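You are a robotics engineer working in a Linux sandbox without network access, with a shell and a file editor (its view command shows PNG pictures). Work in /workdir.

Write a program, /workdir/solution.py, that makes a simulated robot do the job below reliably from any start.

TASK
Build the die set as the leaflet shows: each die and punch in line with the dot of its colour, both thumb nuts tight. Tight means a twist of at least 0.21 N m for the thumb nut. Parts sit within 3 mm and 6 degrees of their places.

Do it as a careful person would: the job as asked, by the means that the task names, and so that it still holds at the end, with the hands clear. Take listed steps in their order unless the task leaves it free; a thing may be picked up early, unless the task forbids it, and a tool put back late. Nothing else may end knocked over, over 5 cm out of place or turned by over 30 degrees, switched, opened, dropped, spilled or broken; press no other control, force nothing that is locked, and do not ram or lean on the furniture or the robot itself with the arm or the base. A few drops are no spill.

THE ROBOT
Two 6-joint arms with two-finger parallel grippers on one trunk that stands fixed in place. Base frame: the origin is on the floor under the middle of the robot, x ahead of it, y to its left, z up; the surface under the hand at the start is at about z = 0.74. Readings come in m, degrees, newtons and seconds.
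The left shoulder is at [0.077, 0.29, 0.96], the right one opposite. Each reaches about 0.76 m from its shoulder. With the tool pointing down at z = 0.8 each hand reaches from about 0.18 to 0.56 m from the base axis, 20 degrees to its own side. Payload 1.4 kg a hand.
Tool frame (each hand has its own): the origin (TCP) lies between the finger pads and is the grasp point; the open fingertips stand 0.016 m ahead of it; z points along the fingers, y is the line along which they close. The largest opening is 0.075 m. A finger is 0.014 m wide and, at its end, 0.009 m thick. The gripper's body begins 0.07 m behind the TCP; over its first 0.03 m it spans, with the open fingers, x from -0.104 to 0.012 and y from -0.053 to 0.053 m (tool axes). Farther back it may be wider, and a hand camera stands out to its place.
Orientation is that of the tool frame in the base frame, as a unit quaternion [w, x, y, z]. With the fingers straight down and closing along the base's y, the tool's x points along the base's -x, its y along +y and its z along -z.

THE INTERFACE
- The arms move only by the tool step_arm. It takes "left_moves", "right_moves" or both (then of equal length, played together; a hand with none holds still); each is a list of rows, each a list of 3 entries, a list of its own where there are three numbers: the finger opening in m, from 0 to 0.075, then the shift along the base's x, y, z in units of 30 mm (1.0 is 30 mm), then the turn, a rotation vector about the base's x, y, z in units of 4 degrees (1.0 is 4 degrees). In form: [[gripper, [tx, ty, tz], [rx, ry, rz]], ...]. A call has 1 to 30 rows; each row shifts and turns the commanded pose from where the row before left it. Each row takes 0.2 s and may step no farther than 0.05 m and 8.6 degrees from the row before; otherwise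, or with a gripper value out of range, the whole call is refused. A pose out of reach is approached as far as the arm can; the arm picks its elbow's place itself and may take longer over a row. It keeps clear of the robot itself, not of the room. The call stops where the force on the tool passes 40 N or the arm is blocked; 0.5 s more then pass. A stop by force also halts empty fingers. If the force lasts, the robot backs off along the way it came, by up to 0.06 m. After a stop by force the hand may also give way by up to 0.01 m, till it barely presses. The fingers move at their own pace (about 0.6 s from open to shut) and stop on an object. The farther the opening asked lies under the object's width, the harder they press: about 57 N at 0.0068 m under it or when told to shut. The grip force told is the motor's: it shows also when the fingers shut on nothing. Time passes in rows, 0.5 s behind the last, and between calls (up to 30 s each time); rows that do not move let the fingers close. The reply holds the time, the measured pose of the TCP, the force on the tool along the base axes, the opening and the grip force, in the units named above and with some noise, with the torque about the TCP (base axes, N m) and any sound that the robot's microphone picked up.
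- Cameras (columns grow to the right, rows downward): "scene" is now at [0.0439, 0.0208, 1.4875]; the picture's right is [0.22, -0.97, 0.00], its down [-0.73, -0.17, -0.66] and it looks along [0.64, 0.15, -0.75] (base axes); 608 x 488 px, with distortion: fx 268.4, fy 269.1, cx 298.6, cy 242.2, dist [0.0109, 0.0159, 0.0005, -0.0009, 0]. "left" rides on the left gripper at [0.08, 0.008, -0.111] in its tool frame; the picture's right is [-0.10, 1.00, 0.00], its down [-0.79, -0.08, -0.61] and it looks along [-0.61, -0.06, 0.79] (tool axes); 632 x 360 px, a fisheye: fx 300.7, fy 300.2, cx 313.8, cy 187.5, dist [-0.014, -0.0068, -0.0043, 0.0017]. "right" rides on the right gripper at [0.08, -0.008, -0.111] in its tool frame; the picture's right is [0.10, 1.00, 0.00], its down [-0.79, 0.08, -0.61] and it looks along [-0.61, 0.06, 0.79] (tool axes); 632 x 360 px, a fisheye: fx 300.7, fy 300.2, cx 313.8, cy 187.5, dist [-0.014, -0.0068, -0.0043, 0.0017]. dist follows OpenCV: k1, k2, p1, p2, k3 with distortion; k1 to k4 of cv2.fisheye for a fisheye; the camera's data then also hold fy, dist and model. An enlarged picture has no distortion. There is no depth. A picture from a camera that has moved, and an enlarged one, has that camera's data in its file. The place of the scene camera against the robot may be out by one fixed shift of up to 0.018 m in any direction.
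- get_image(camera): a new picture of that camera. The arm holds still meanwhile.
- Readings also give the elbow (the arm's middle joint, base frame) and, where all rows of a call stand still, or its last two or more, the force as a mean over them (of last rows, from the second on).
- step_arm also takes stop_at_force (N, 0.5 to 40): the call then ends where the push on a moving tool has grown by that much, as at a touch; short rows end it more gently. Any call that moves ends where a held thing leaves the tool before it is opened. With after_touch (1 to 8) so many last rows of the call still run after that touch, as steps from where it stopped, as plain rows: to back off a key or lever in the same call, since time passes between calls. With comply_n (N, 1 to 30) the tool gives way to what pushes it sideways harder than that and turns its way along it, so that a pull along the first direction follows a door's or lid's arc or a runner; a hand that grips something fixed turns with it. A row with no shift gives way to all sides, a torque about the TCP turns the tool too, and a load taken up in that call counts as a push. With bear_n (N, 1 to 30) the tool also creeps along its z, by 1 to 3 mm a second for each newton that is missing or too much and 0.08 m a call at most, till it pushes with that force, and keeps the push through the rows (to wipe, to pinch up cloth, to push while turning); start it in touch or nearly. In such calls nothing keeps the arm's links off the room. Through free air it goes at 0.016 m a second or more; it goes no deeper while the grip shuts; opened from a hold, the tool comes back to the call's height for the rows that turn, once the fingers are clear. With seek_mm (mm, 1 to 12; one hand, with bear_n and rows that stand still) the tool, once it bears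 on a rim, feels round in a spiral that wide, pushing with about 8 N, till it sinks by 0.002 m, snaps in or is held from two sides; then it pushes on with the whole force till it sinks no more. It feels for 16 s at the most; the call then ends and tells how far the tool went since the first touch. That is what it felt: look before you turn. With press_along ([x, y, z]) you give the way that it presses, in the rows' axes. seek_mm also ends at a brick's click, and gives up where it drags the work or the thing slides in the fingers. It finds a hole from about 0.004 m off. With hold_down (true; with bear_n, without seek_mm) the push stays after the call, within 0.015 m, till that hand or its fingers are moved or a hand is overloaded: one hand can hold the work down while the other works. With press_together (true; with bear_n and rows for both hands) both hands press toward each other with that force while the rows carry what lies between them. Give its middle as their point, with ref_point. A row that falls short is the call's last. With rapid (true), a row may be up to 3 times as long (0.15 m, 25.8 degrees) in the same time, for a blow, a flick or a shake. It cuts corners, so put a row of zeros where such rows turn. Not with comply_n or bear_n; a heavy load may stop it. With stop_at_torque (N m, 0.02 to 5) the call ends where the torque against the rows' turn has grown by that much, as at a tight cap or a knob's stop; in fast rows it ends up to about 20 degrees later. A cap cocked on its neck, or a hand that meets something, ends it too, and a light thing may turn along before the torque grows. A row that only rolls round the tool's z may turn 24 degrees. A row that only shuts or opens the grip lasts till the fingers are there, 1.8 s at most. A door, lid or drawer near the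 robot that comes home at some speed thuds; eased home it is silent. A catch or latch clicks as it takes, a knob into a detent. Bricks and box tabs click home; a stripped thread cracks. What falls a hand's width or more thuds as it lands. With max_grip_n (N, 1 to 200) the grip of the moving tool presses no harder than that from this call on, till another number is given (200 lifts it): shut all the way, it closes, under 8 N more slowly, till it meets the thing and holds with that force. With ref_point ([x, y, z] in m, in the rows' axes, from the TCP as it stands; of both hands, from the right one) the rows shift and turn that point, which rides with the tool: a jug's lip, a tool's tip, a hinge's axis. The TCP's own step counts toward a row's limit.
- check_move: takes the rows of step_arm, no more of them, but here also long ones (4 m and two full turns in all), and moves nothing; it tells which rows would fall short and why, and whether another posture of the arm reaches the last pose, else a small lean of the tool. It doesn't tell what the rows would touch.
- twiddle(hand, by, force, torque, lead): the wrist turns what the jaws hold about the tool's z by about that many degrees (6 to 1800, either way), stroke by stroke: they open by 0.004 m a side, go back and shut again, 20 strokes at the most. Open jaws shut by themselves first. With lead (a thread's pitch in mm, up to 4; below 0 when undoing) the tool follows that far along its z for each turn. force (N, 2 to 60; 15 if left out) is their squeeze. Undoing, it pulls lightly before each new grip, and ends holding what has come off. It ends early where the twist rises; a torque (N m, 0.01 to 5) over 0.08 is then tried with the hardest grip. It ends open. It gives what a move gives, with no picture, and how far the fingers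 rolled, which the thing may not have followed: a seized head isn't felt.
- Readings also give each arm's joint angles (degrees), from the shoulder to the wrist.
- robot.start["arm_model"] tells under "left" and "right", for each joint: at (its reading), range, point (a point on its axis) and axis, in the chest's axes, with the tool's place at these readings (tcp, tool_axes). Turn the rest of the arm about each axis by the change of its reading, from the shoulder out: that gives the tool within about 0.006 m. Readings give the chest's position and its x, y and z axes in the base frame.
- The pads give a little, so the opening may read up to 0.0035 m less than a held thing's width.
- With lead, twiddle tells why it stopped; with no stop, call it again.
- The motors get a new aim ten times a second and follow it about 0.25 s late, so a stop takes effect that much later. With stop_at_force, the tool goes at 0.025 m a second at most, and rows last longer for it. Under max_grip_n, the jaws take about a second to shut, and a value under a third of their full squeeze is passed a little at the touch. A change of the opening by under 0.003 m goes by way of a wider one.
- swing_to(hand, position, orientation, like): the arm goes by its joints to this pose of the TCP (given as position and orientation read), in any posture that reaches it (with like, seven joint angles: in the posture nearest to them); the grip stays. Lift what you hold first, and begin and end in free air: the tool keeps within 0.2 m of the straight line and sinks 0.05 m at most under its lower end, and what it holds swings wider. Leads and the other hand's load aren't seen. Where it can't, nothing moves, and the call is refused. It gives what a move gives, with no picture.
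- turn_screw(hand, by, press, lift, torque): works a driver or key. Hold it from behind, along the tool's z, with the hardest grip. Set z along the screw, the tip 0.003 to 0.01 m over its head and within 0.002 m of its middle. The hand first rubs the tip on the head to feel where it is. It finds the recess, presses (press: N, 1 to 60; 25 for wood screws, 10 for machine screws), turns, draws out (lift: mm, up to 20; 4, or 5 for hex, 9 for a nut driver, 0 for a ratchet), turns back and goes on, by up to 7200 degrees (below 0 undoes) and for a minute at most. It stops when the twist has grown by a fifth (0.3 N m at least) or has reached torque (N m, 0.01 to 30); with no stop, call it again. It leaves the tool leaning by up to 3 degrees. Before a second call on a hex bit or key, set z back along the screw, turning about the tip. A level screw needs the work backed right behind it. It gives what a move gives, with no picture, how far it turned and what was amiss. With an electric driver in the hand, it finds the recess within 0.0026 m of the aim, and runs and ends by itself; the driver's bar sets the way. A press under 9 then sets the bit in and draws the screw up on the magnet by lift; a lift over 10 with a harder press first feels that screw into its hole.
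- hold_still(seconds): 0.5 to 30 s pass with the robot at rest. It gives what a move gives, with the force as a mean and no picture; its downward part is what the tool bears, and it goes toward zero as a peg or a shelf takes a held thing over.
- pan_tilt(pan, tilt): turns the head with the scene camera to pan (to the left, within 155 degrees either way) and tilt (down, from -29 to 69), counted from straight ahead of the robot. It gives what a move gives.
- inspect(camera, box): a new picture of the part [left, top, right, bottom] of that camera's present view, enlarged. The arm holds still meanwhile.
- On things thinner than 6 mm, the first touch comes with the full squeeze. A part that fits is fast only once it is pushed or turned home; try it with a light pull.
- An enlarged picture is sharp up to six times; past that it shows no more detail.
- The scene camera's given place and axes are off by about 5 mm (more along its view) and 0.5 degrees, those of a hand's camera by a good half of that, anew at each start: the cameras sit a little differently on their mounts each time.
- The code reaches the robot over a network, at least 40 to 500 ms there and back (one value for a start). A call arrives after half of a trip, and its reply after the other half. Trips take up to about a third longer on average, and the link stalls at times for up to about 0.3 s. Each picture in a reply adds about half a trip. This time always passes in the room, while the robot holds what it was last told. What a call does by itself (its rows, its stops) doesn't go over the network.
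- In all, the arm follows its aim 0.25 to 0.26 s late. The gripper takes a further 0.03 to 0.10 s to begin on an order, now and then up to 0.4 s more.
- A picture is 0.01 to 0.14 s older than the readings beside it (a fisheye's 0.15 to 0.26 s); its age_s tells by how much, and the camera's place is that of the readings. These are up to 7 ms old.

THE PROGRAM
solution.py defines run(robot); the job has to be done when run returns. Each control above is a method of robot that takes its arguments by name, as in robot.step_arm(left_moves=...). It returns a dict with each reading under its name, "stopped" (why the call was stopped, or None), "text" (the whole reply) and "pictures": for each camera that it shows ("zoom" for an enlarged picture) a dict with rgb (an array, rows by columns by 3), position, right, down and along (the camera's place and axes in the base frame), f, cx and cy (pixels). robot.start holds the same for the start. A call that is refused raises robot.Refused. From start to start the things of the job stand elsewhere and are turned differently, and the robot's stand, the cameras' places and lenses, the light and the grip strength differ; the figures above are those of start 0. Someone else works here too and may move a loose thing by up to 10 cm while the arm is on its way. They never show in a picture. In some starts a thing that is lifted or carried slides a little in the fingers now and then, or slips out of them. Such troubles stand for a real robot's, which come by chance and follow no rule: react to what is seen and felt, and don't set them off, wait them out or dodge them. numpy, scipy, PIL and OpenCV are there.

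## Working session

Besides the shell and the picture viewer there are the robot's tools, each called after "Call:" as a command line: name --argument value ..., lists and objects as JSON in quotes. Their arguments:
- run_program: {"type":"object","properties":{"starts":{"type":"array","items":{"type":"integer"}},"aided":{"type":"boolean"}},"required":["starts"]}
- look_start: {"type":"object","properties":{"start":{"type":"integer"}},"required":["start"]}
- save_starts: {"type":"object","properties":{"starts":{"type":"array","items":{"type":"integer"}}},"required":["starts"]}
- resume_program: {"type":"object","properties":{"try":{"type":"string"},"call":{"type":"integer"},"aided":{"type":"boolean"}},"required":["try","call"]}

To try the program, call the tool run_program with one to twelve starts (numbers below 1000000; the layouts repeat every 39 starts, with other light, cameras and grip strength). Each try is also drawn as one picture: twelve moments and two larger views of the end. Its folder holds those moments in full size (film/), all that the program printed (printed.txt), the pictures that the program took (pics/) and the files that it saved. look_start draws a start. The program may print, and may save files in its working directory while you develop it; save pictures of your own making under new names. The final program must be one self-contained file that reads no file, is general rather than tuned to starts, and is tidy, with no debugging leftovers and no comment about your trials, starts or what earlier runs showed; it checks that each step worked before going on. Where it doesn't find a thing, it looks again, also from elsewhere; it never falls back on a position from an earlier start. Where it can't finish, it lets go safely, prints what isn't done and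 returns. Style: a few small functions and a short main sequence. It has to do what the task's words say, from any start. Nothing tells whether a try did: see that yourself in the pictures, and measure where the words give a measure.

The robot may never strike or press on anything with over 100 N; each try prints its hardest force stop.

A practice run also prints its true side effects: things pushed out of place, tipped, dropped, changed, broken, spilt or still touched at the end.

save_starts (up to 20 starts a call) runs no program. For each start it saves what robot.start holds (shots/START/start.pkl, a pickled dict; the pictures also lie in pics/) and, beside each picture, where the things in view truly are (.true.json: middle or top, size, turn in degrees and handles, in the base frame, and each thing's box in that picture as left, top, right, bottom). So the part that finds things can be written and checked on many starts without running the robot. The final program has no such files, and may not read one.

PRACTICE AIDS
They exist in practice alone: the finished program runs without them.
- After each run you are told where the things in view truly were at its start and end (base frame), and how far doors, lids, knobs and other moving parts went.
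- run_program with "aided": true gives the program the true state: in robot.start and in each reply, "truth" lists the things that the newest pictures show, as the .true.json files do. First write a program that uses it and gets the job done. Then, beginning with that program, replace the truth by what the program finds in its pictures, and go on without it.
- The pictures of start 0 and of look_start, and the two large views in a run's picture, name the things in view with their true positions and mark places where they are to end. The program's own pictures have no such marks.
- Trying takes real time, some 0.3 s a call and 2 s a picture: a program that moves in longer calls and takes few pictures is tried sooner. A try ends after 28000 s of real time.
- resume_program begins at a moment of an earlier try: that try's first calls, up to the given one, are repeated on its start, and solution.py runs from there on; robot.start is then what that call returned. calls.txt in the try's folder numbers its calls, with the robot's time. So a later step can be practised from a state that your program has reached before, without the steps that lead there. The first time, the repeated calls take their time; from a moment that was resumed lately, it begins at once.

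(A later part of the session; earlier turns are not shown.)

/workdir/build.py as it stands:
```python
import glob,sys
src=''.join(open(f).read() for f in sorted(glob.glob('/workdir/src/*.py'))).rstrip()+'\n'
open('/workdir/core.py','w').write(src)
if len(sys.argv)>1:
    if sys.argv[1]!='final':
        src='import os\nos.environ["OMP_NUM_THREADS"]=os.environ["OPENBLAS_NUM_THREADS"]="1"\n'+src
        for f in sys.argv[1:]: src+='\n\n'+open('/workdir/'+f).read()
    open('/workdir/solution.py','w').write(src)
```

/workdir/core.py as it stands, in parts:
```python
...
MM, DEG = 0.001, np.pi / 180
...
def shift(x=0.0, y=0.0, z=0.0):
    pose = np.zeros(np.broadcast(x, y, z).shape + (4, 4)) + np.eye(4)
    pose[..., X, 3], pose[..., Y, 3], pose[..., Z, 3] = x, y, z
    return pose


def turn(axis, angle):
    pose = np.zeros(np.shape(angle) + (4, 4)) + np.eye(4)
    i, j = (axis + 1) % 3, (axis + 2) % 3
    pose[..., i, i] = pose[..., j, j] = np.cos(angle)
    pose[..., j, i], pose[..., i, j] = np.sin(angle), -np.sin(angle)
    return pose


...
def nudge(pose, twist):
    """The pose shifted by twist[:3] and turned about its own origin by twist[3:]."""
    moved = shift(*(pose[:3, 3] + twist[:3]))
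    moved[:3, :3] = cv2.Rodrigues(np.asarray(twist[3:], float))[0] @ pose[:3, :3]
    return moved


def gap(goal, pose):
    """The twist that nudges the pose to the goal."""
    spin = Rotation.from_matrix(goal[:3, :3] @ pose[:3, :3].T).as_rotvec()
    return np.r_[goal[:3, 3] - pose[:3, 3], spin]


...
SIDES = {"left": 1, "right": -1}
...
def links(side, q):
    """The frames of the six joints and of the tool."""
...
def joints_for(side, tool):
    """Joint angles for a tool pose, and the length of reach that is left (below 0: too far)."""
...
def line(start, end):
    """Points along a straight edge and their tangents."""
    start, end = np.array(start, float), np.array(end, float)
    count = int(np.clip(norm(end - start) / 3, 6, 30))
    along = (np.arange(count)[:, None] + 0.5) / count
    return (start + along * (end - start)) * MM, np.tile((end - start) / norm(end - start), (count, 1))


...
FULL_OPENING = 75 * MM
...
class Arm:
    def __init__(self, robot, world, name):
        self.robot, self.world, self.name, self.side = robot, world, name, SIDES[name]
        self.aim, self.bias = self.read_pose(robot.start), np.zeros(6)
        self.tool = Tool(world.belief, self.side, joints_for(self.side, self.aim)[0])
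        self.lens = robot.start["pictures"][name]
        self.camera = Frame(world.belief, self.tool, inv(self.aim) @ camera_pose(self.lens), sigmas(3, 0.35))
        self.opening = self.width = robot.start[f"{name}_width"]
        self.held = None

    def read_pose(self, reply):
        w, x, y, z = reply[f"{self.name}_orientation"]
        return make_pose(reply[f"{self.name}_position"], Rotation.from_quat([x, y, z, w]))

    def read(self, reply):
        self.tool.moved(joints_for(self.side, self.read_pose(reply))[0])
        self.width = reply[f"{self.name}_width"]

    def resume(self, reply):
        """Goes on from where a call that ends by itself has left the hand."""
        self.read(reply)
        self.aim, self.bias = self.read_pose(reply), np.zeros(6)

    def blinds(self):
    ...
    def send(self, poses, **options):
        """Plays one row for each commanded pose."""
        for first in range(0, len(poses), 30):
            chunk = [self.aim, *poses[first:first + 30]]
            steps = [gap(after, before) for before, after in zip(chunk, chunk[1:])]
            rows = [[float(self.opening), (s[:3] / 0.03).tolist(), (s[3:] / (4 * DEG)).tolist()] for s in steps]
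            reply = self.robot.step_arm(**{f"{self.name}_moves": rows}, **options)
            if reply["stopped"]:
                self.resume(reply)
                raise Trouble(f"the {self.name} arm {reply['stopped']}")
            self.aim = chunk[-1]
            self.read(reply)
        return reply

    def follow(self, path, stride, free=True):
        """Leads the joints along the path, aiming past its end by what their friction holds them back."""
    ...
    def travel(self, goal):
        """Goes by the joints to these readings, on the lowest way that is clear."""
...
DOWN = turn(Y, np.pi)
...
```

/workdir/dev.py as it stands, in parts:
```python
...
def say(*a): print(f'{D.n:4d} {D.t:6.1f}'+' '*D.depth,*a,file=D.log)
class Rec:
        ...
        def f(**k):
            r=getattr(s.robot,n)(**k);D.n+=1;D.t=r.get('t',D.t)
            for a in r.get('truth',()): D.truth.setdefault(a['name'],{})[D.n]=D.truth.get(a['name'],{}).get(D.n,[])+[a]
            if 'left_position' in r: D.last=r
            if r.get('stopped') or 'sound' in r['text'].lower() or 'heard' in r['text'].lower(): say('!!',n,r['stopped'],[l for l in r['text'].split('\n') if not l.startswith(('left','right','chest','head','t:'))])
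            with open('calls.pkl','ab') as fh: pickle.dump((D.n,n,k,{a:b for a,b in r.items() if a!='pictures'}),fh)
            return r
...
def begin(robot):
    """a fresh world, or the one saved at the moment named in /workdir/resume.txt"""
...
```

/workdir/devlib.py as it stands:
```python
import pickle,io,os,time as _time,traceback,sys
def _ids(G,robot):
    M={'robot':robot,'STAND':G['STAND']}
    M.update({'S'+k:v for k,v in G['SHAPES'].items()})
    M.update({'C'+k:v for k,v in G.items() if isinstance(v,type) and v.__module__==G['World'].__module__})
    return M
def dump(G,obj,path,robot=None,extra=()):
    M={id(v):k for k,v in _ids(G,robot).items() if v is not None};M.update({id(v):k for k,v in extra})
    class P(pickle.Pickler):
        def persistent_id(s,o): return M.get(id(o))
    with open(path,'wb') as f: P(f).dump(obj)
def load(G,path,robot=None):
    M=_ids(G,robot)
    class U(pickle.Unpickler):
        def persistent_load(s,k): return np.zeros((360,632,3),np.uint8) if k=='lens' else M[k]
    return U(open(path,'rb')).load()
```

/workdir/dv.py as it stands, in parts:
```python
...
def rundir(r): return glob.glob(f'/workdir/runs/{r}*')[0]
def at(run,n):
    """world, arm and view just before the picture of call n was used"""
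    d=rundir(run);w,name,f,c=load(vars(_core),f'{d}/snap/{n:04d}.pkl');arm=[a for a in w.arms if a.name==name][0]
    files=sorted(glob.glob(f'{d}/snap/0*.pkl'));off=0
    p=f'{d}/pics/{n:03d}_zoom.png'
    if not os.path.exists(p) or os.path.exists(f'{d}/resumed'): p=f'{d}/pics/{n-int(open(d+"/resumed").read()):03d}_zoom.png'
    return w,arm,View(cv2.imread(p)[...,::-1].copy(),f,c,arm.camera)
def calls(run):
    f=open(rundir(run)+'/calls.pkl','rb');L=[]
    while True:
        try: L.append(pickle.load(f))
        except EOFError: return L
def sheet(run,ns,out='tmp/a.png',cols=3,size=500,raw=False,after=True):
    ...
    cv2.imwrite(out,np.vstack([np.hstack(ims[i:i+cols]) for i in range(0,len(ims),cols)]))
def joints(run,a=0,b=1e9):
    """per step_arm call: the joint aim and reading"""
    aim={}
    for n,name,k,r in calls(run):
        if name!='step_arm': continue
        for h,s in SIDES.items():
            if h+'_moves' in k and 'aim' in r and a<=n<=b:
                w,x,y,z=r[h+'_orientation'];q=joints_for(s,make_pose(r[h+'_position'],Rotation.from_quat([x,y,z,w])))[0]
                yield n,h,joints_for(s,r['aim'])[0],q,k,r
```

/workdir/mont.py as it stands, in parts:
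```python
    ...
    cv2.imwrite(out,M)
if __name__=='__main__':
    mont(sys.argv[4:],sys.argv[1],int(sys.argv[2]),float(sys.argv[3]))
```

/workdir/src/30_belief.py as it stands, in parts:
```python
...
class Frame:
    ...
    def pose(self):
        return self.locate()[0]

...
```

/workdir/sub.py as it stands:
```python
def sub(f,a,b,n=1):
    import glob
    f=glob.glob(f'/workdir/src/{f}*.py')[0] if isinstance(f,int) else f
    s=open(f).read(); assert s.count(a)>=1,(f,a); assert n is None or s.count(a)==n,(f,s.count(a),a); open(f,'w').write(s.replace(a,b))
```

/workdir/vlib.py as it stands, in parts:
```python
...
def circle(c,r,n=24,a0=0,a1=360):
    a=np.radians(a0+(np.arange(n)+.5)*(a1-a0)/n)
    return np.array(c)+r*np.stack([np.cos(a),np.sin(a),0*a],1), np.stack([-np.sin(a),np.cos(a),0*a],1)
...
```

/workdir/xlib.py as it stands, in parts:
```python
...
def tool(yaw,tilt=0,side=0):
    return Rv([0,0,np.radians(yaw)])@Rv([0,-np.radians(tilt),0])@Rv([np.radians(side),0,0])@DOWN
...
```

```bash
cd /workdir && python3 - <<'E'
from sub import sub
s=open('dv.py').read()
a=s.index("    files=sorted(glob.glob(f'{d}/snap/0*.pkl'))");b=s.index("    return w,arm,View")
s=s[:a]+"    p=picfile(run,n)\n"+s[b:]
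s=s[:s.index("def joints(run")]
s+='''def picfile(run,n):
    ns=[c[0] for c in calls(run) if c[1]=='inspect'];P=sorted(glob.glob(rundir(run)+'/pics/*_zoom.png'),key=lambda p:int(p.split('/')[-1].split('_')[0]))
    return P[ns.index(n)+len(P)-len(ns)] if len(P)>=len(ns) else P[ns.index(n)]
'''
open('dv.py','w').write(s)
E
python3 - <<'E'
from dv import *
sheet('012',[12,14,27,29,34,40])
L=calls('012')
w,arm,v=at('012',29);aim=arm.aim.copy();q0=arm.tool.q;a0=joints_for(1,aim)[0];print('bias',arm.bias/DEG,'strain',(a0-q0)/DEG)
np.set_printoptions(precision=2)
for n,name,k,r in L:
    if n>29 and name=='step_arm':
        for g,t,rv in k['left_moves']: aim=nudge(aim,np.r_[np.array(t)*.03,np.array(rv)*4*DEG])
        a=joints_for(1,aim)[0];q=joints_for(1,arm.read_pose(r))[0]
        print(n,len(k['left_moves']),'daim',(a-a0)/DEG,'dq',(q-q0)/DEG,'strain',(a-q)/DEG);a0,q0=a,q
E
```

```text
bias [ 0.181 -0.852  0.906 -0.537 -0.212 -0.12 ] strain [ 0.099  1.352 -1.406  0.117  0.612  0.47 ]
30 4 daim [-1.14  2.92  2.58 -3.65  0.13  0.16] dq [-0.81  3.07  1.6  -3.67  0.36  0.31] strain [-0.22  1.21 -0.42  0.14  0.38  0.32]
32 3 daim [ 0.8   0.06 -1.63 -0.09 -1.84 -1.14] dq [ 0.3   0.7  -1.51  0.26 -1.16 -0.57] strain [ 0.27  0.56 -0.54 -0.22 -0.3  -0.25]
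33 3 daim [-0.58  1.46  2.91 -2.61  1.    0.73] dq [-0.15  0.77  2.59 -2.71  0.2   0.22] strain [-0.16  1.25 -0.22 -0.12  0.5   0.27]
35 3 daim [ 0.28 -1.18 -1.69 -0.01 -0.47 -0.85] dq [ 0.06 -0.04 -1.63 -0.1   0.09 -0.51] strain [ 0.06  0.12 -0.28 -0.02 -0.05 -0.07]
36 3 daim [-0.   -0.14  2.18  0.91 -0.35  1.16] dq [ 0.01  0.15  1.25  0.97 -0.13  0.77] strain [ 0.05 -0.17  0.64 -0.08 -0.27  0.32]
37 3 daim [-0.03 -0.33 -1.12 -1.72 -0.03 -1.  ] dq [ 0.08 -0.12 -0.56 -1.19  0.12 -0.34] strain [-0.06 -0.37  0.09 -0.61 -0.41 -0.34]
38 1 daim [0. 0. 0. 0. 0. 0.] dq [-0.1   0.02 -0.05  0.07 -0.24 -0.26] strain [ 0.04 -0.39  0.14 -0.68 -0.17 -0.07]
39 4 daim [-0.35 -3.66 -2.78  7.5   0.1  -0.24] dq [-0.19 -3.04 -2.64  6.72 -0.01 -0.14] strain [-0.13 -1.01  0.    0.1  -0.07 -0.17]
```

View /workdir/tmp/a.png

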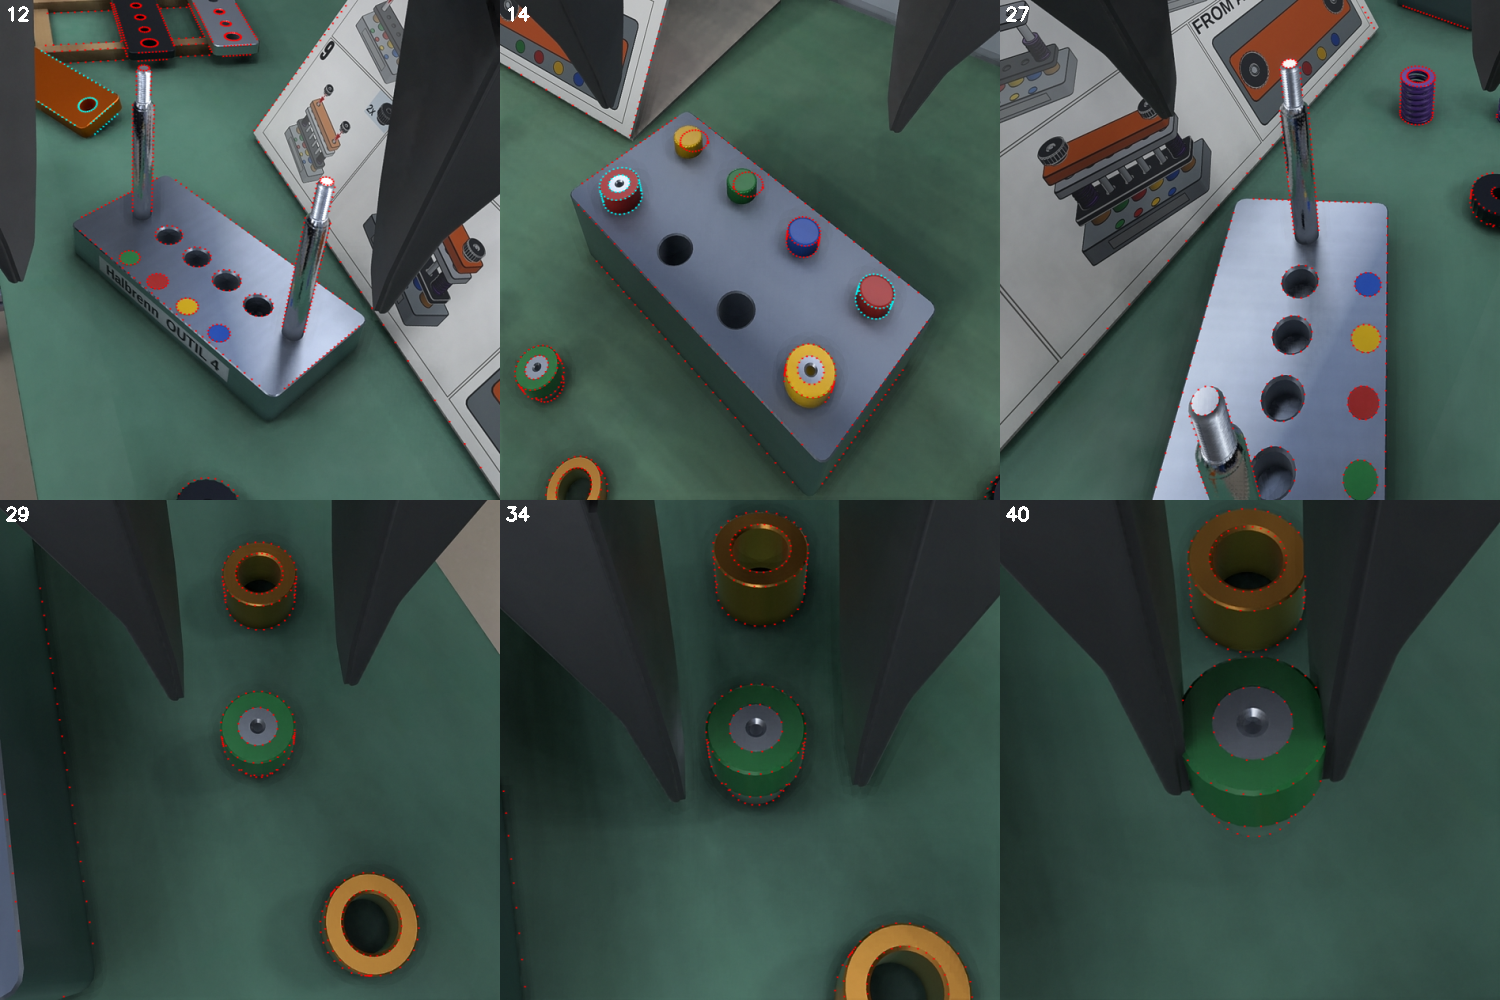

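```bash
cd /workdir && cat x6.py; cat runs/011_start9/printed.txt | cut -c1-150 | head -50; python3 -c "import mujoco" ; which gcc g++ cc; python3 -c "import numba"
```

```text
def run(robot):
    rob=Rec(robot); A=Arm(rob,'left'); h='left'; out=[]
    def send(Q,tag,**k):
        p,R=fk(h,np.array(Q));rows=[];cp,cR=A.cp,A.cR
        for a,b in zip(p,R):
            rows.append([A.g,((a-cp)/0.03).tolist(),(np.degrees(rv(b@cR.T))/4).tolist()]);cp,cR=a,b
        r=rob.step_arm(left_moves=rows,**k);A.cp,A.cR=cp,cR
        out.append((tag,np.array(Q[-1]),np.array(r['left_position']),qmat(r['left_orientation']),np.radians(np.delete(r['left_joint angles'],2)),r['t']))
    q0=ik(h,np.array([.36,.2,.92]),tool(-15))[0]; jgo(A,q0); d=np.radians
    for j in (0,2,3):
        e=np.eye(6)[j];send([q0-d(3)*e]*2,'pre');send([q0]*2,f'base{j}')
        for k in list(range(1,9))+list(range(7,-22,-2))[:]: send([q0+d(.06*k)*e],f'step{j}')
        send([q0]*2,'back')
    for k in range(5):
        send([q0+d(np.array([2,-2,2,-2,2,2]))]*2,'off');send([q0+d(np.array([1,-1,1,-1,1,1])),q0,q0],'rep')
    for k in range(5):
        send([q0+d(np.random.uniform(-1.3,1.3,6))]*2,'off')
        send([q0+d(1.0)*(1-i/14)*(-1)**i*np.array([.6,1.2,-1.2,1,1,.8]) for i in range(14) for _ in range(2)]+[q0],'dith2')
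    for k in range(5):
        send([q0+d(np.random.uniform(-1.3,1.3,6))]*2,'off')
        send([q0+d(1.3)*(1-i/20)*(-1)**i*np.array([.6,1.2,-1.2,1,1,.8]) for i in range(20)]+[q0],'dith1')
    for k in range(4): send([q0],'wait')
    pickle.dump(out,open('out.pkl','wb'))
    T=robot.start['truth'];b=[t for t in T if 'base' in t['name']][0]
    p=np.array([b['centre'][0]-.02,b['centre'][1]+.17,.80]);R=tool(0)
    jgo(A,ik(h,p+[0,0,.12],R)[0]);A.g=0.0;A.go(p,R,still=3);print('before',A.err())
    for f in (6,12,25):
        r=A.step([0,0,-.08],v=.005,stop_at_force=f);print(f,r['stopped'],r['t'],r['left_position'],r['left_force'],A.cp);print(r['text'][:400])
        r=A.step([0,0,0],still=3);print(r['left_position'],r['left_force'])
        for k in range(3): r=A.step([0,0,.004]);print(r['left_position'],r['left_force'])
        r=A.step([0,0,.03],still=2);print(r['left_position'],r['left_force'],r['left_joint angles'])
    pickle.dump(out,open('out.pkl','wb'))
before (array([-4.9,  3.5, -3.8]), array([0.1146, 0.9167, 0.3438]))
6 stopped in row 13 (left hand): the force on the tool changed by as much as was asked; the commanded pose now lies on the row's line, as far along as
t: 153.1
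left_position: [0.3688, 0.2353, 0.7558]
left_orientation: [-0.002, 0.002, 1.0, 0.001]
left_force: [2.1, -1.3, -0.7]
left_wrist_torque: [0.01, 0.06, -0.02]
left_width: 0.0002
left_gripper_force: 40.9
left_joint angles: [10.4, 36.8, 0.0, 111.0, 32.3, 90.0, 10.2]
left_elbow: [0.2366, 0.2667, 1.1711]
right_position: [0.2309, -0.4958, 0.9856]
right_orientation: [0.001, 0.002, 1.0, -0.006]
righ
[0.3701, 0.2356, 0.7554] [1.0, -0.4, -0.1]
[0.368, 0.2361, 0.7565] [2.0, -0.9, -1.7]
[0.3658, 0.2363, 0.7576] [1.6, -0.3, -2.2]
[0.3651, 0.2364, 0.7614] [2.6, -0.5, -2.9]
[0.364, 0.237, 0.7924] [0.3, -0.1, -2.0] [10.3, 31.6, 0.0, 109.6, 40.0, 90.0, 10.1]
12 stopped in row 14 (left hand): the force on the tool changed by as much as was asked; the commanded pose now lies on the row's line, as far along a
t: 161.6
left_position: [0.3727, 0.2345, 0.7554]
left_orientation: [0.004, 0.002, 1.0, -0.001]
left_force: [0.4, 0.4, 1.3]
left_wrist_torque: [-0.01, 0.1, 0.02]
left_width: 0.0002
left_gripper_force: 41.3
left_joint angles: [10.4, 37.0, 0.0, 110.6, 31.9, 90.0, 10.2]
left_elbow: [0.2386, 0.2673, 1.171]
right_position: [0.2309, -0.4958, 0.9856]
right_orientation: [0.001, 0.002, 1.0, -0.006]
right_fo
[0.3727, 0.2345, 0.7554] [0.2, 0.3, 1.7]
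[0.3724, 0.2345, 0.7559] [2.3, -0.4, -0.3]
[0.3707, 0.2344, 0.7566] [1.9, 0.0, -2.4]
[0.3708, 0.2345, 0.7611] [1.8, -0.1, -3.1]
[0.3684, 0.235, 0.789] [-0.6, 0.6, -1.8] [10.5, 32.1, 0.0, 109.4, 38.8, 90.0, 10.2]
25 stopped in row 16 (left hand): the force on the tool changed by as much as was asked; the commanded pose now lies on the row's line, as far along a
t: 170.9
left_position: [0.3768, 0.234, 0.7551]
left_orientation: [0.005, 0.002, 1.0, -0.001]
left_force: [1.0, 0.0, 1.8]
left_wrist_torque: [0.02, 0.06, -0.01]
left_width: 0.0002
left_gripper_force: 41.7
left_joint angles: [10.4, 37.6, 0.0, 109.5, 32.3, 90.0, 10.2]
left_elbow: [0.2372, 0.2667, 1.1681]
right_position: [0.2309, -0.4958, 0.9856]
right_orientation: [0.001, 0.002, 1.0, -0.006]
right_fwhich: no gcc in (/usr/local/sbin:/usr/local/bin:/usr/sbin:/usr/bin:/sbin:/bin)
which: no g++ in (/usr/local/sbin:/usr/local/bin:/usr/sbin:/usr/bin:/sbin:/bin)
which: no cc in (/usr/local/sbin:/usr/local/bin:/usr/sbin:/usr/bin:/sbin:/bin)
Traceback (most recent call last):
  File "<string>", line 1, in <module>
    import numba
ModuleNotFoundError: No module named 'numba'
```

```bash
cd /workdir && cat > x8.py <<'E'
def run(robot):
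    rob,w,st=begin(robot);rng=np.random.default_rng(int(abs(robot.start['left_position'][0])*1e4));out=[]
    def send(Q,tag):
        k={}
        for a,q in zip(w.arms,Q):
            P=[a.aim,*links(a.side,q)[-1]];S=[gap(b,c) for c,b in zip(P,P[1:])];a.aim=P[-1]
            k[a.name+'_moves']=[[.075,(s[:3]/.03).tolist(),(s[3:]/(4*DEG)).tolist()] for s in S]
        r=rob.step_arm(**k)
        for a,q in zip(w.arms,Q): a.read(r);out.append((a.name,tag,q,a.tool.q.copy(),r['t'],r[a.name+'_force']))
    for rad,tilt in ((.28,0),(.46,5),(.58,40)):
        q0=[]
        for a in w.arms:
            q=joints_for(a.side,shift(.06,.3*a.side,1.0)@turn(Z,a.side*60*DEG)@shift(rad)@turn(Y,-tilt*DEG)@DOWN)[0];a.travel(q);q0.append(q)
        cur=np.array([joints_for(a.side,a.aim)[0] for a in w.arms]);q0=np.array(q0)
        for i in range(45):
            d=rng.uniform(.1,2.5,(2,6))*DEG*np.where(rng.random((2,6))<.5+(q0-cur)/(8*DEG),1,-1)*(rng.random((2,6))>.25)
            n=(1,4,12)[i%3];s=np.r_[np.arange(1,n+1)/n,1]
            send(cur[:,None]+d[:,None]*s[:,None],(rad,n));cur=cur+d
            if i%4==0: send(cur[:,None],(rad,0))
    pickle.dump(out,open('out.pkl','wb'))
E
python3 build.py dev.py x8.py
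```

```text
(no output)
```

Call:
run_program --starts '[3,9]' --aided true

```text
start 3: the program crashed; ended at 202 s after 119 calls; force stops 0; side effects: none; picture: runs/013_start3/film.png
truly, at the start (base frame, m): die set base middle [0.319, 0.273, 0.804], turned -65.0 degrees; green die middle [0.279, -0.067, 0.752], turned 142.0 degrees; green punch middle [0.39, -0.103, 0.777], turned -100.0 degrees; red die middle [0.353, -0.056, 0.798], turned -100.0 degrees; red punch middle [0.376, -0.182, 0.777], turned -100.0 degrees; yellow die middle [0.333, -0.174, 0.798], turned -100.0 degrees; yellow punch middle [0.396, -0.064, 0.777], turned -100.0 degrees; blue die middle [0.262, -0.213, 0.752], turned -152.0 degrees; blue punch middle [0.383, -0.142, 0.777], turned -100.0 degrees; black stripper plate middle [0.367, 0.618, 0.756], turned -96.0 degrees; silver punch plate middle [0.442, 0.611, 0.757], turned -96.0 degrees; orange top plate middle [0.258, 0.529, 0.752], turned 119.0 degrees; bronze spacer middle [0.275, -0.015, 0.748], turned 86.0 degrees; purple spring middle [0.284, 0.057, 0.756], turned -159.0 degrees; bronze spacer middle [0.258, -0.112, 0.748], turned 165.0 degrees; purple spring middle [0.344, 0.082, 0.756], turned 30.0 degrees
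truly, at the end (base frame, m): die set base middle [0.319, 0.273, 0.804], turned -65.0 degrees; green die middle [0.279, -0.067, 0.752], turned 142.0 degrees; green punch middle [0.39, -0.103, 0.777], turned -100.0 degrees; red die middle [0.353, -0.056, 0.798], turned -100.0 degrees; red punch middle [0.376, -0.182, 0.777], turned -100.0 degrees; yellow die middle [0.333, -0.174, 0.798], turned -100.0 degrees; yellow punch middle [0.396, -0.064, 0.777], turned -100.0 degrees; blue die middle [0.262, -0.213, 0.752], turned -152.0 degrees; blue punch middle [0.383, -0.142, 0.777], turned -100.0 degrees; black stripper plate middle [0.367, 0.618, 0.756], turned -96.0 degrees; silver punch plate middle [0.442, 0.611, 0.757], turned -96.0 degrees; orange top plate middle [0.258, 0.529, 0.752], turned 119.0 degrees; bronze spacer middle [0.275, -0.015, 0.748], turned 86.0 degrees; purple spring middle [0.284, 0.057, 0.756], turned -159.0 degrees; bronze spacer middle [0.258, -0.112, 0.748], turned 165.0 degrees; purple spring middle [0.344, 0.082, 0.756], turned 30.0 degrees
Traceback (most recent call last):
  File "solution.py", line 1550, in run
    q=joints_for(a.side,shift(.06,.3*a.side,1.0)@turn(Z,a.side*60*DEG)@shift(rad)@turn(Y,-tilt*DEG)@DOWN)[0];a.travel(q);q0.append(q)
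                                                                                                             ~~~~~~~~^^^
  File "solution.py", line 1492, in g
    try: r=f(*a,**k)
           ~^^^^^^^^
  File "solution.py", line 1047, in travel
    self.follow(best[1], 32 * MM if self.held else 42 * MM)
    ~~~~~~~~~~~^^^^^^^^^^^^^^^^^^^^^^^^^^^^^^^^^^^^^^^^^^^^
  File "solution.py", line 970, in follow
    self.send([*poses[1:], poses[-1]])
    ~~~~~~~~~^^^^^^^^^^^^^^^^^^^^^^^^^
  File "solution.py", line 952, in send
    reply = self.robot.step_arm(**{f"{self.name}_moves": rows}, **options)
  File "solution.py", line 1480, in f
    r=getattr(s.robot,n)(**k);D.n+=1;D.t=r.get('t',D.t)
Refused: row 1 steps farther than a row can; nothing moved

start 9: the program crashed; ended at 0 s after 1 calls; force stops 0; side effects: none; picture: runs/013_start9/film.png
truly, at the start (base frame, m): die set base middle [0.388, 0.068, 0.804], turned -84.0 degrees; green die middle [0.311, -0.382, 0.752], turned 158.0 degrees; green punch middle [0.475, -0.188, 0.777], turned -91.0 degrees; red die middle [0.432, -0.147, 0.798], turned -91.0 degrees; red punch middle [0.474, -0.268, 0.777], turned -91.0 degrees; yellow die middle [0.43, -0.267, 0.798], turned -91.0 degrees; yellow punch middle [0.476, -0.148, 0.777], turned -91.0 degrees; blue die middle [0.352, -0.241, 0.752], turned -159.0 degrees; blue punch middle [0.474, -0.228, 0.777], turned -91.0 degrees; black stripper plate middle [0.468, 0.456, 0.756], turned -102.0 degrees; silver punch plate middle [0.542, 0.44, 0.757], turned -102.0 degrees; orange top plate middle [0.317, 0.265, 0.746], turned -107.0 degrees; bronze spacer middle [0.296, 0.116, 0.748], turned 34.0 degrees; purple spring middle [0.634, -0.305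, 0.756], turned 144.0 degrees; bronze spacer middle [0.374, -0.078, 0.748], turned 132.0 degrees; purple spring middle [0.309, -0.245, 0.756], turned 19.0 degrees
truly, at the end (base frame, m): die set base middle [0.388, 0.068, 0.804], turned -84.0 degrees; green die middle [0.311, -0.382, 0.752], turned 158.0 degrees; green punch middle [0.475, -0.188, 0.777], turned -91.0 degrees; red die middle [0.432, -0.147, 0.798], turned -91.0 degrees; red punch middle [0.474, -0.268, 0.777], turned -91.0 degrees; yellow die middle [0.43, -0.267, 0.798], turned -91.0 degrees; yellow punch middle [0.476, -0.148, 0.777], turned -91.0 degrees; blue die middle [0.352, -0.241, 0.752], turned -159.0 degrees; blue punch middle [0.474, -0.228, 0.777], turned -91.0 degrees; black stripper plate middle [0.468, 0.456, 0.756], turned -102.0 degrees; silver punch plate middle [0.542, 0.44, 0.757], turned -102.0 degrees; orange top plate middle [0.317, 0.265, 0.746], turned -107.0 degrees; bronze spacer middle [0.296, 0.116, 0.748], turned 34.0 degrees; purple spring middle [0.634, -0.305, 0.756], turned 144.0 degrees; bronze spacer middle [0.374, -0.078, 0.748], turned 132.0 degrees; purple spring middle [0.309, -0.245, 0.756], turned 19.0 degrees
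Traceback (most recent call last):
  File "solution.py", line 1550, in run
    q=joints_for(a.side,shift(.06,.3*a.side,1.0)@turn(Z,a.side*60*DEG)@shift(rad)@turn(Y,-tilt*DEG)@DOWN)[0];a.travel(q);q0.append(q)
                                                                                                             ~~~~~~~~^^^
  File "solution.py", line 1492, in g
    try: r=f(*a,**k)
           ~^^^^^^^^
  File "solution.py", line 1047, in travel
    self.follow(best[1], 32 * MM if self.held else 42 * MM)
    ~~~~~~~~~~~^^^^^^^^^^^^^^^^^^^^^^^^^^^^^^^^^^^^^^^^^^^^
  File "solution.py", line 970, in follow
    self.send([*poses[1:], poses[-1]])
    ~~~~~~~~~^^^^^^^^^^^^^^^^^^^^^^^^^
  File "solution.py", line 952, in send
    reply = self.robot.step_arm(**{f"{self.name}_moves": rows}, **options)
  File "solution.py", line 1480, in f
    r=getattr(s.robot,n)(**k);D.n+=1;D.t=r.get('t',D.t)
Refused: 0.0752 is not a number from 0 to 0.075
```

```bash
cd /workdir && python3 - <<'E'
from sub import sub
sub(60,'''        self.opening = self.width = robot.start[f"{name}_width"]''','''        self.opening = self.width = FULL_OPENING''')
sub(60,'''        """Plays one row for each commanded pose."""
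        for first in range(0, len(poses), 30):
            chunk = [self.aim, *poses[first:first + 30]]
            steps = [gap(after, before) for before, after in zip(chunk, chunk[1:])]
            rows = [[float(self.opening), (s[:3] / 0.03).tolist(), (s[3:] / (4 * DEG)).tolist()] for s in steps]
            reply''','''        """Plays one row for each commanded pose, or more if it is too far from the one before."""
        steps = []
        for before, after in zip([self.aim, *poses], poses):
            step = gap(after, before)
            count = int(max(norm(step[:3]) / (49 * MM), norm(step[3:]) / (8.4 * DEG))) + 1
            steps += count * [step / count]
        for first in range(0, len(steps), 30):
            chunk = steps[first:first + 30]
            rows = [[float(self.opening), (s[:3] / 0.03).tolist(), (s[3:] / (4 * DEG)).tolist()] for s in chunk]
            reply''')
sub(60,'''            self.aim = chunk[-1]
            self.read(reply)
        return reply''','''            self.read(reply)
        self.aim = poses[-1]
        return reply''')
sub('x8.py',"(.58,40)","(.54,35)")
sub('x8.py',"a.travel(q);q0","a.follow(np.array([a.tool.q,q]),.03);q0")
sub('x8.py',"            if i%4==0: send(cur[:,None],(rad,0))\n    pickle","            if i%4==0: send(cur[:,None],(rad,0))\n        pickle")
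E
cat >> dev.py <<'E'
def guarded(f):
    def run(robot):
        try: f(robot)
        except Exception as e:
            say(traceback.format_exc());print('EXC',D.n,repr(e)[:200])
        print('cpu',round(_time.process_time()))
    return run
E
sed -i '1i @guarded' x8.py; python3 build.py dev.py x8.py
```

```text
(no output)
```

Call:
run_program --starts '[3,9]' --aided true

```text
start 3: the program ran to its end; ended at 304 s after 177 calls; force stops 0; side effects: none; picture: runs/014_start3/film.png
truly, at the start (base frame, m): die set base middle [0.319, 0.273, 0.804], turned -65.0 degrees; green die middle [0.279, -0.067, 0.752], turned 142.0 degrees; green punch middle [0.39, -0.103, 0.777], turned -100.0 degrees; red die middle [0.353, -0.056, 0.798], turned -100.0 degrees; red punch middle [0.376, -0.182, 0.777], turned -100.0 degrees; yellow die middle [0.333, -0.174, 0.798], turned -100.0 degrees; yellow punch middle [0.396, -0.064, 0.777], turned -100.0 degrees; blue die middle [0.262, -0.213, 0.752], turned -152.0 degrees; blue punch middle [0.383, -0.142, 0.777], turned -100.0 degrees; black stripper plate middle [0.367, 0.618, 0.756], turned -96.0 degrees; silver punch plate middle [0.442, 0.611, 0.757], turned -96.0 degrees; orange top plate middle [0.258, 0.529, 0.752], turned 119.0 degrees; bronze spacer middle [0.275, -0.015, 0.748], turned 86.0 degrees; purple spring middle [0.284, 0.057, 0.756], turned -159.0 degrees; bronze spacer middle [0.258, -0.112, 0.748], turned 165.0 degrees; purple spring middle [0.344, 0.082, 0.756], turned 30.0 degrees
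truly, at the end (base frame, m): die set base middle [0.319, 0.273, 0.804], turned -65.0 degrees; green die middle [0.279, -0.067, 0.752], turned 142.0 degrees; green punch middle [0.39, -0.103, 0.777], turned -100.0 degrees; red die middle [0.353, -0.056, 0.798], turned -100.0 degrees; red punch middle [0.376, -0.182, 0.777], turned -100.0 degrees; yellow die middle [0.333, -0.174, 0.798], turned -100.0 degrees; yellow punch middle [0.396, -0.064, 0.777], turned -100.0 degrees; blue die middle [0.262, -0.213, 0.752], turned -152.0 degrees; blue punch middle [0.383, -0.142, 0.777], turned -100.0 degrees; black stripper plate middle [0.367, 0.618, 0.756], turned -96.0 degrees; silver punch plate middle [0.442, 0.611, 0.757], turned -96.0 degrees; orange top plate middle [0.258, 0.529, 0.752], turned 119.0 degrees; bronze spacer middle [0.275, -0.015, 0.748], turned 86.0 degrees; purple spring middle [0.284, 0.057, 0.756], turned -159.0 degrees; bronze spacer middle [0.258, -0.112, 0.748], turned 165.0 degrees; purple spring middle [0.344, 0.082, 0.756], turned 30.0 degrees
cpu 2

start 9: the program ran to its end; ended at 306 s after 177 calls; force stops 0; side effects: none; picture: runs/014_start9/film.png
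truly, at the start (base frame, m): die set base middle [0.388, 0.068, 0.804], turned -84.0 degrees; green die middle [0.311, -0.382, 0.752], turned 158.0 degrees; green punch middle [0.475, -0.188, 0.777], turned -91.0 degrees; red die middle [0.432, -0.147, 0.798], turned -91.0 degrees; red punch middle [0.474, -0.268, 0.777], turned -91.0 degrees; yellow die middle [0.43, -0.267, 0.798], turned -91.0 degrees; yellow punch middle [0.476, -0.148, 0.777], turned -91.0 degrees; blue die middle [0.352, -0.241, 0.752], turned -159.0 degrees; blue punch middle [0.474, -0.228, 0.777], turned -91.0 degrees; black stripper plate middle [0.468, 0.456, 0.756], turned -102.0 degrees; silver punch plate middle [0.542, 0.44, 0.757], turned -102.0 degrees; orange top plate middle [0.317, 0.265, 0.746], turned -107.0 degrees; bronze spacer middle [0.296, 0.116, 0.748], turned 34.0 degrees; purple spring middle [0.634, -0.305, 0.756], turned 144.0 degrees; bronze spacer middle [0.374, -0.078, 0.748], turned 132.0 degrees; purple spring middle [0.309, -0.245, 0.756], turned 19.0 degrees
truly, at the end (base frame, m): die set base middle [0.388, 0.068, 0.804], turned -84.0 degrees; green die middle [0.311, -0.382, 0.752], turned 158.0 degrees; green punch middle [0.475, -0.188, 0.777], turned -91.0 degrees; red die middle [0.432, -0.147, 0.798], turned -91.0 degrees; red punch middle [0.474, -0.268, 0.777], turned -91.0 degrees; yellow die middle [0.43, -0.267, 0.798], turned -91.0 degrees; yellow punch middle [0.476, -0.148, 0.777], turned -91.0 degrees; blue die middle [0.352, -0.241, 0.752], turned -159.0 degrees; blue punch middle [0.474, -0.228, 0.777], turned -91.0 degrees; black stripper plate middle [0.468, 0.456, 0.756], turned -102.0 degrees; silver punch plate middle [0.542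, 0.44, 0.757], turned -102.0 degrees; orange top plate middle [0.317, 0.265, 0.746], turned -107.0 degrees; bronze spacer middle [0.296, 0.116, 0.748], turned 34.0 degrees; purple spring middle [0.634, -0.305, 0.756], turned 144.0 degrees; bronze spacer middle [0.374, -0.078, 0.748], turned 132.0 degrees; purple spring middle [0.309, -0.245, 0.756], turned 19.0 degrees
cpu 2
```

```bash
cd /workdir && python3 -c "import matplotlib" ; cat > j1.py <<'E'
from dv import *
def data():
    for run in ('014_start3','014_start9'):
        O=pickle.load(open(f'runs/{run}/out.pkl','rb'))
        for h in SIDES:
            o=[x for x in O if x[0]==h]
            for rad in (.28,.46,.54):
                p=[x for x in o if x[1][0]==rad]
                yield run,h,rad,np.array([x[1][1] for x in p]),np.array([x[2][-1] for x in p])/DEG,np.array([x[3] for x in p])/DEG
if __name__=='__main__':
    S=240;im=np.full((6*S,6*S,3),255,np.uint8);col={0:(0,0,0),1:(0,0,255),4:(0,160,0),12:(255,0,0)}
    for k,(run,h,rad,n,A,Q) in enumerate(list(data())[:3]+list(data())[9:]):
        for j in range(6):
            o=np.array([j*S+S/2,k*S+S/2]);cv2.rectangle(im,(j*S,k*S),(j*S+S,k*S+S),(0,0,0))
            for y in (-1,-.5,0,.5,1): cv2.line(im,(j*S,int(o[1]-y*80)),(j*S+S,int(o[1]-y*80)),(200,200,200) if y else (120,120,120))
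            cv2.line(im,(int(o[0]),k*S),(int(o[0]),k*S+S),(120,120,120))
            for i in range(1,len(n)): cv2.circle(im,tuple((o+[(Q[i,j]-Q[i-1,j])*45,-(A[i,j]-Q[i,j])*80]).astype(int)),3,col[n[i]],-1,cv2.LINE_AA)
            cv2.putText(im,f'{h[0]} {rad} J{j+1}',(j*S+3,k*S+14),0,.45,(0,0,0))
    cv2.imwrite('tmp/a.png',im)
E
python3 j1.py
```

```text
Traceback (most recent call last):
  File "<string>", line 1, in <module>
    import matplotlib
ModuleNotFoundError: No module named 'matplotlib'
```

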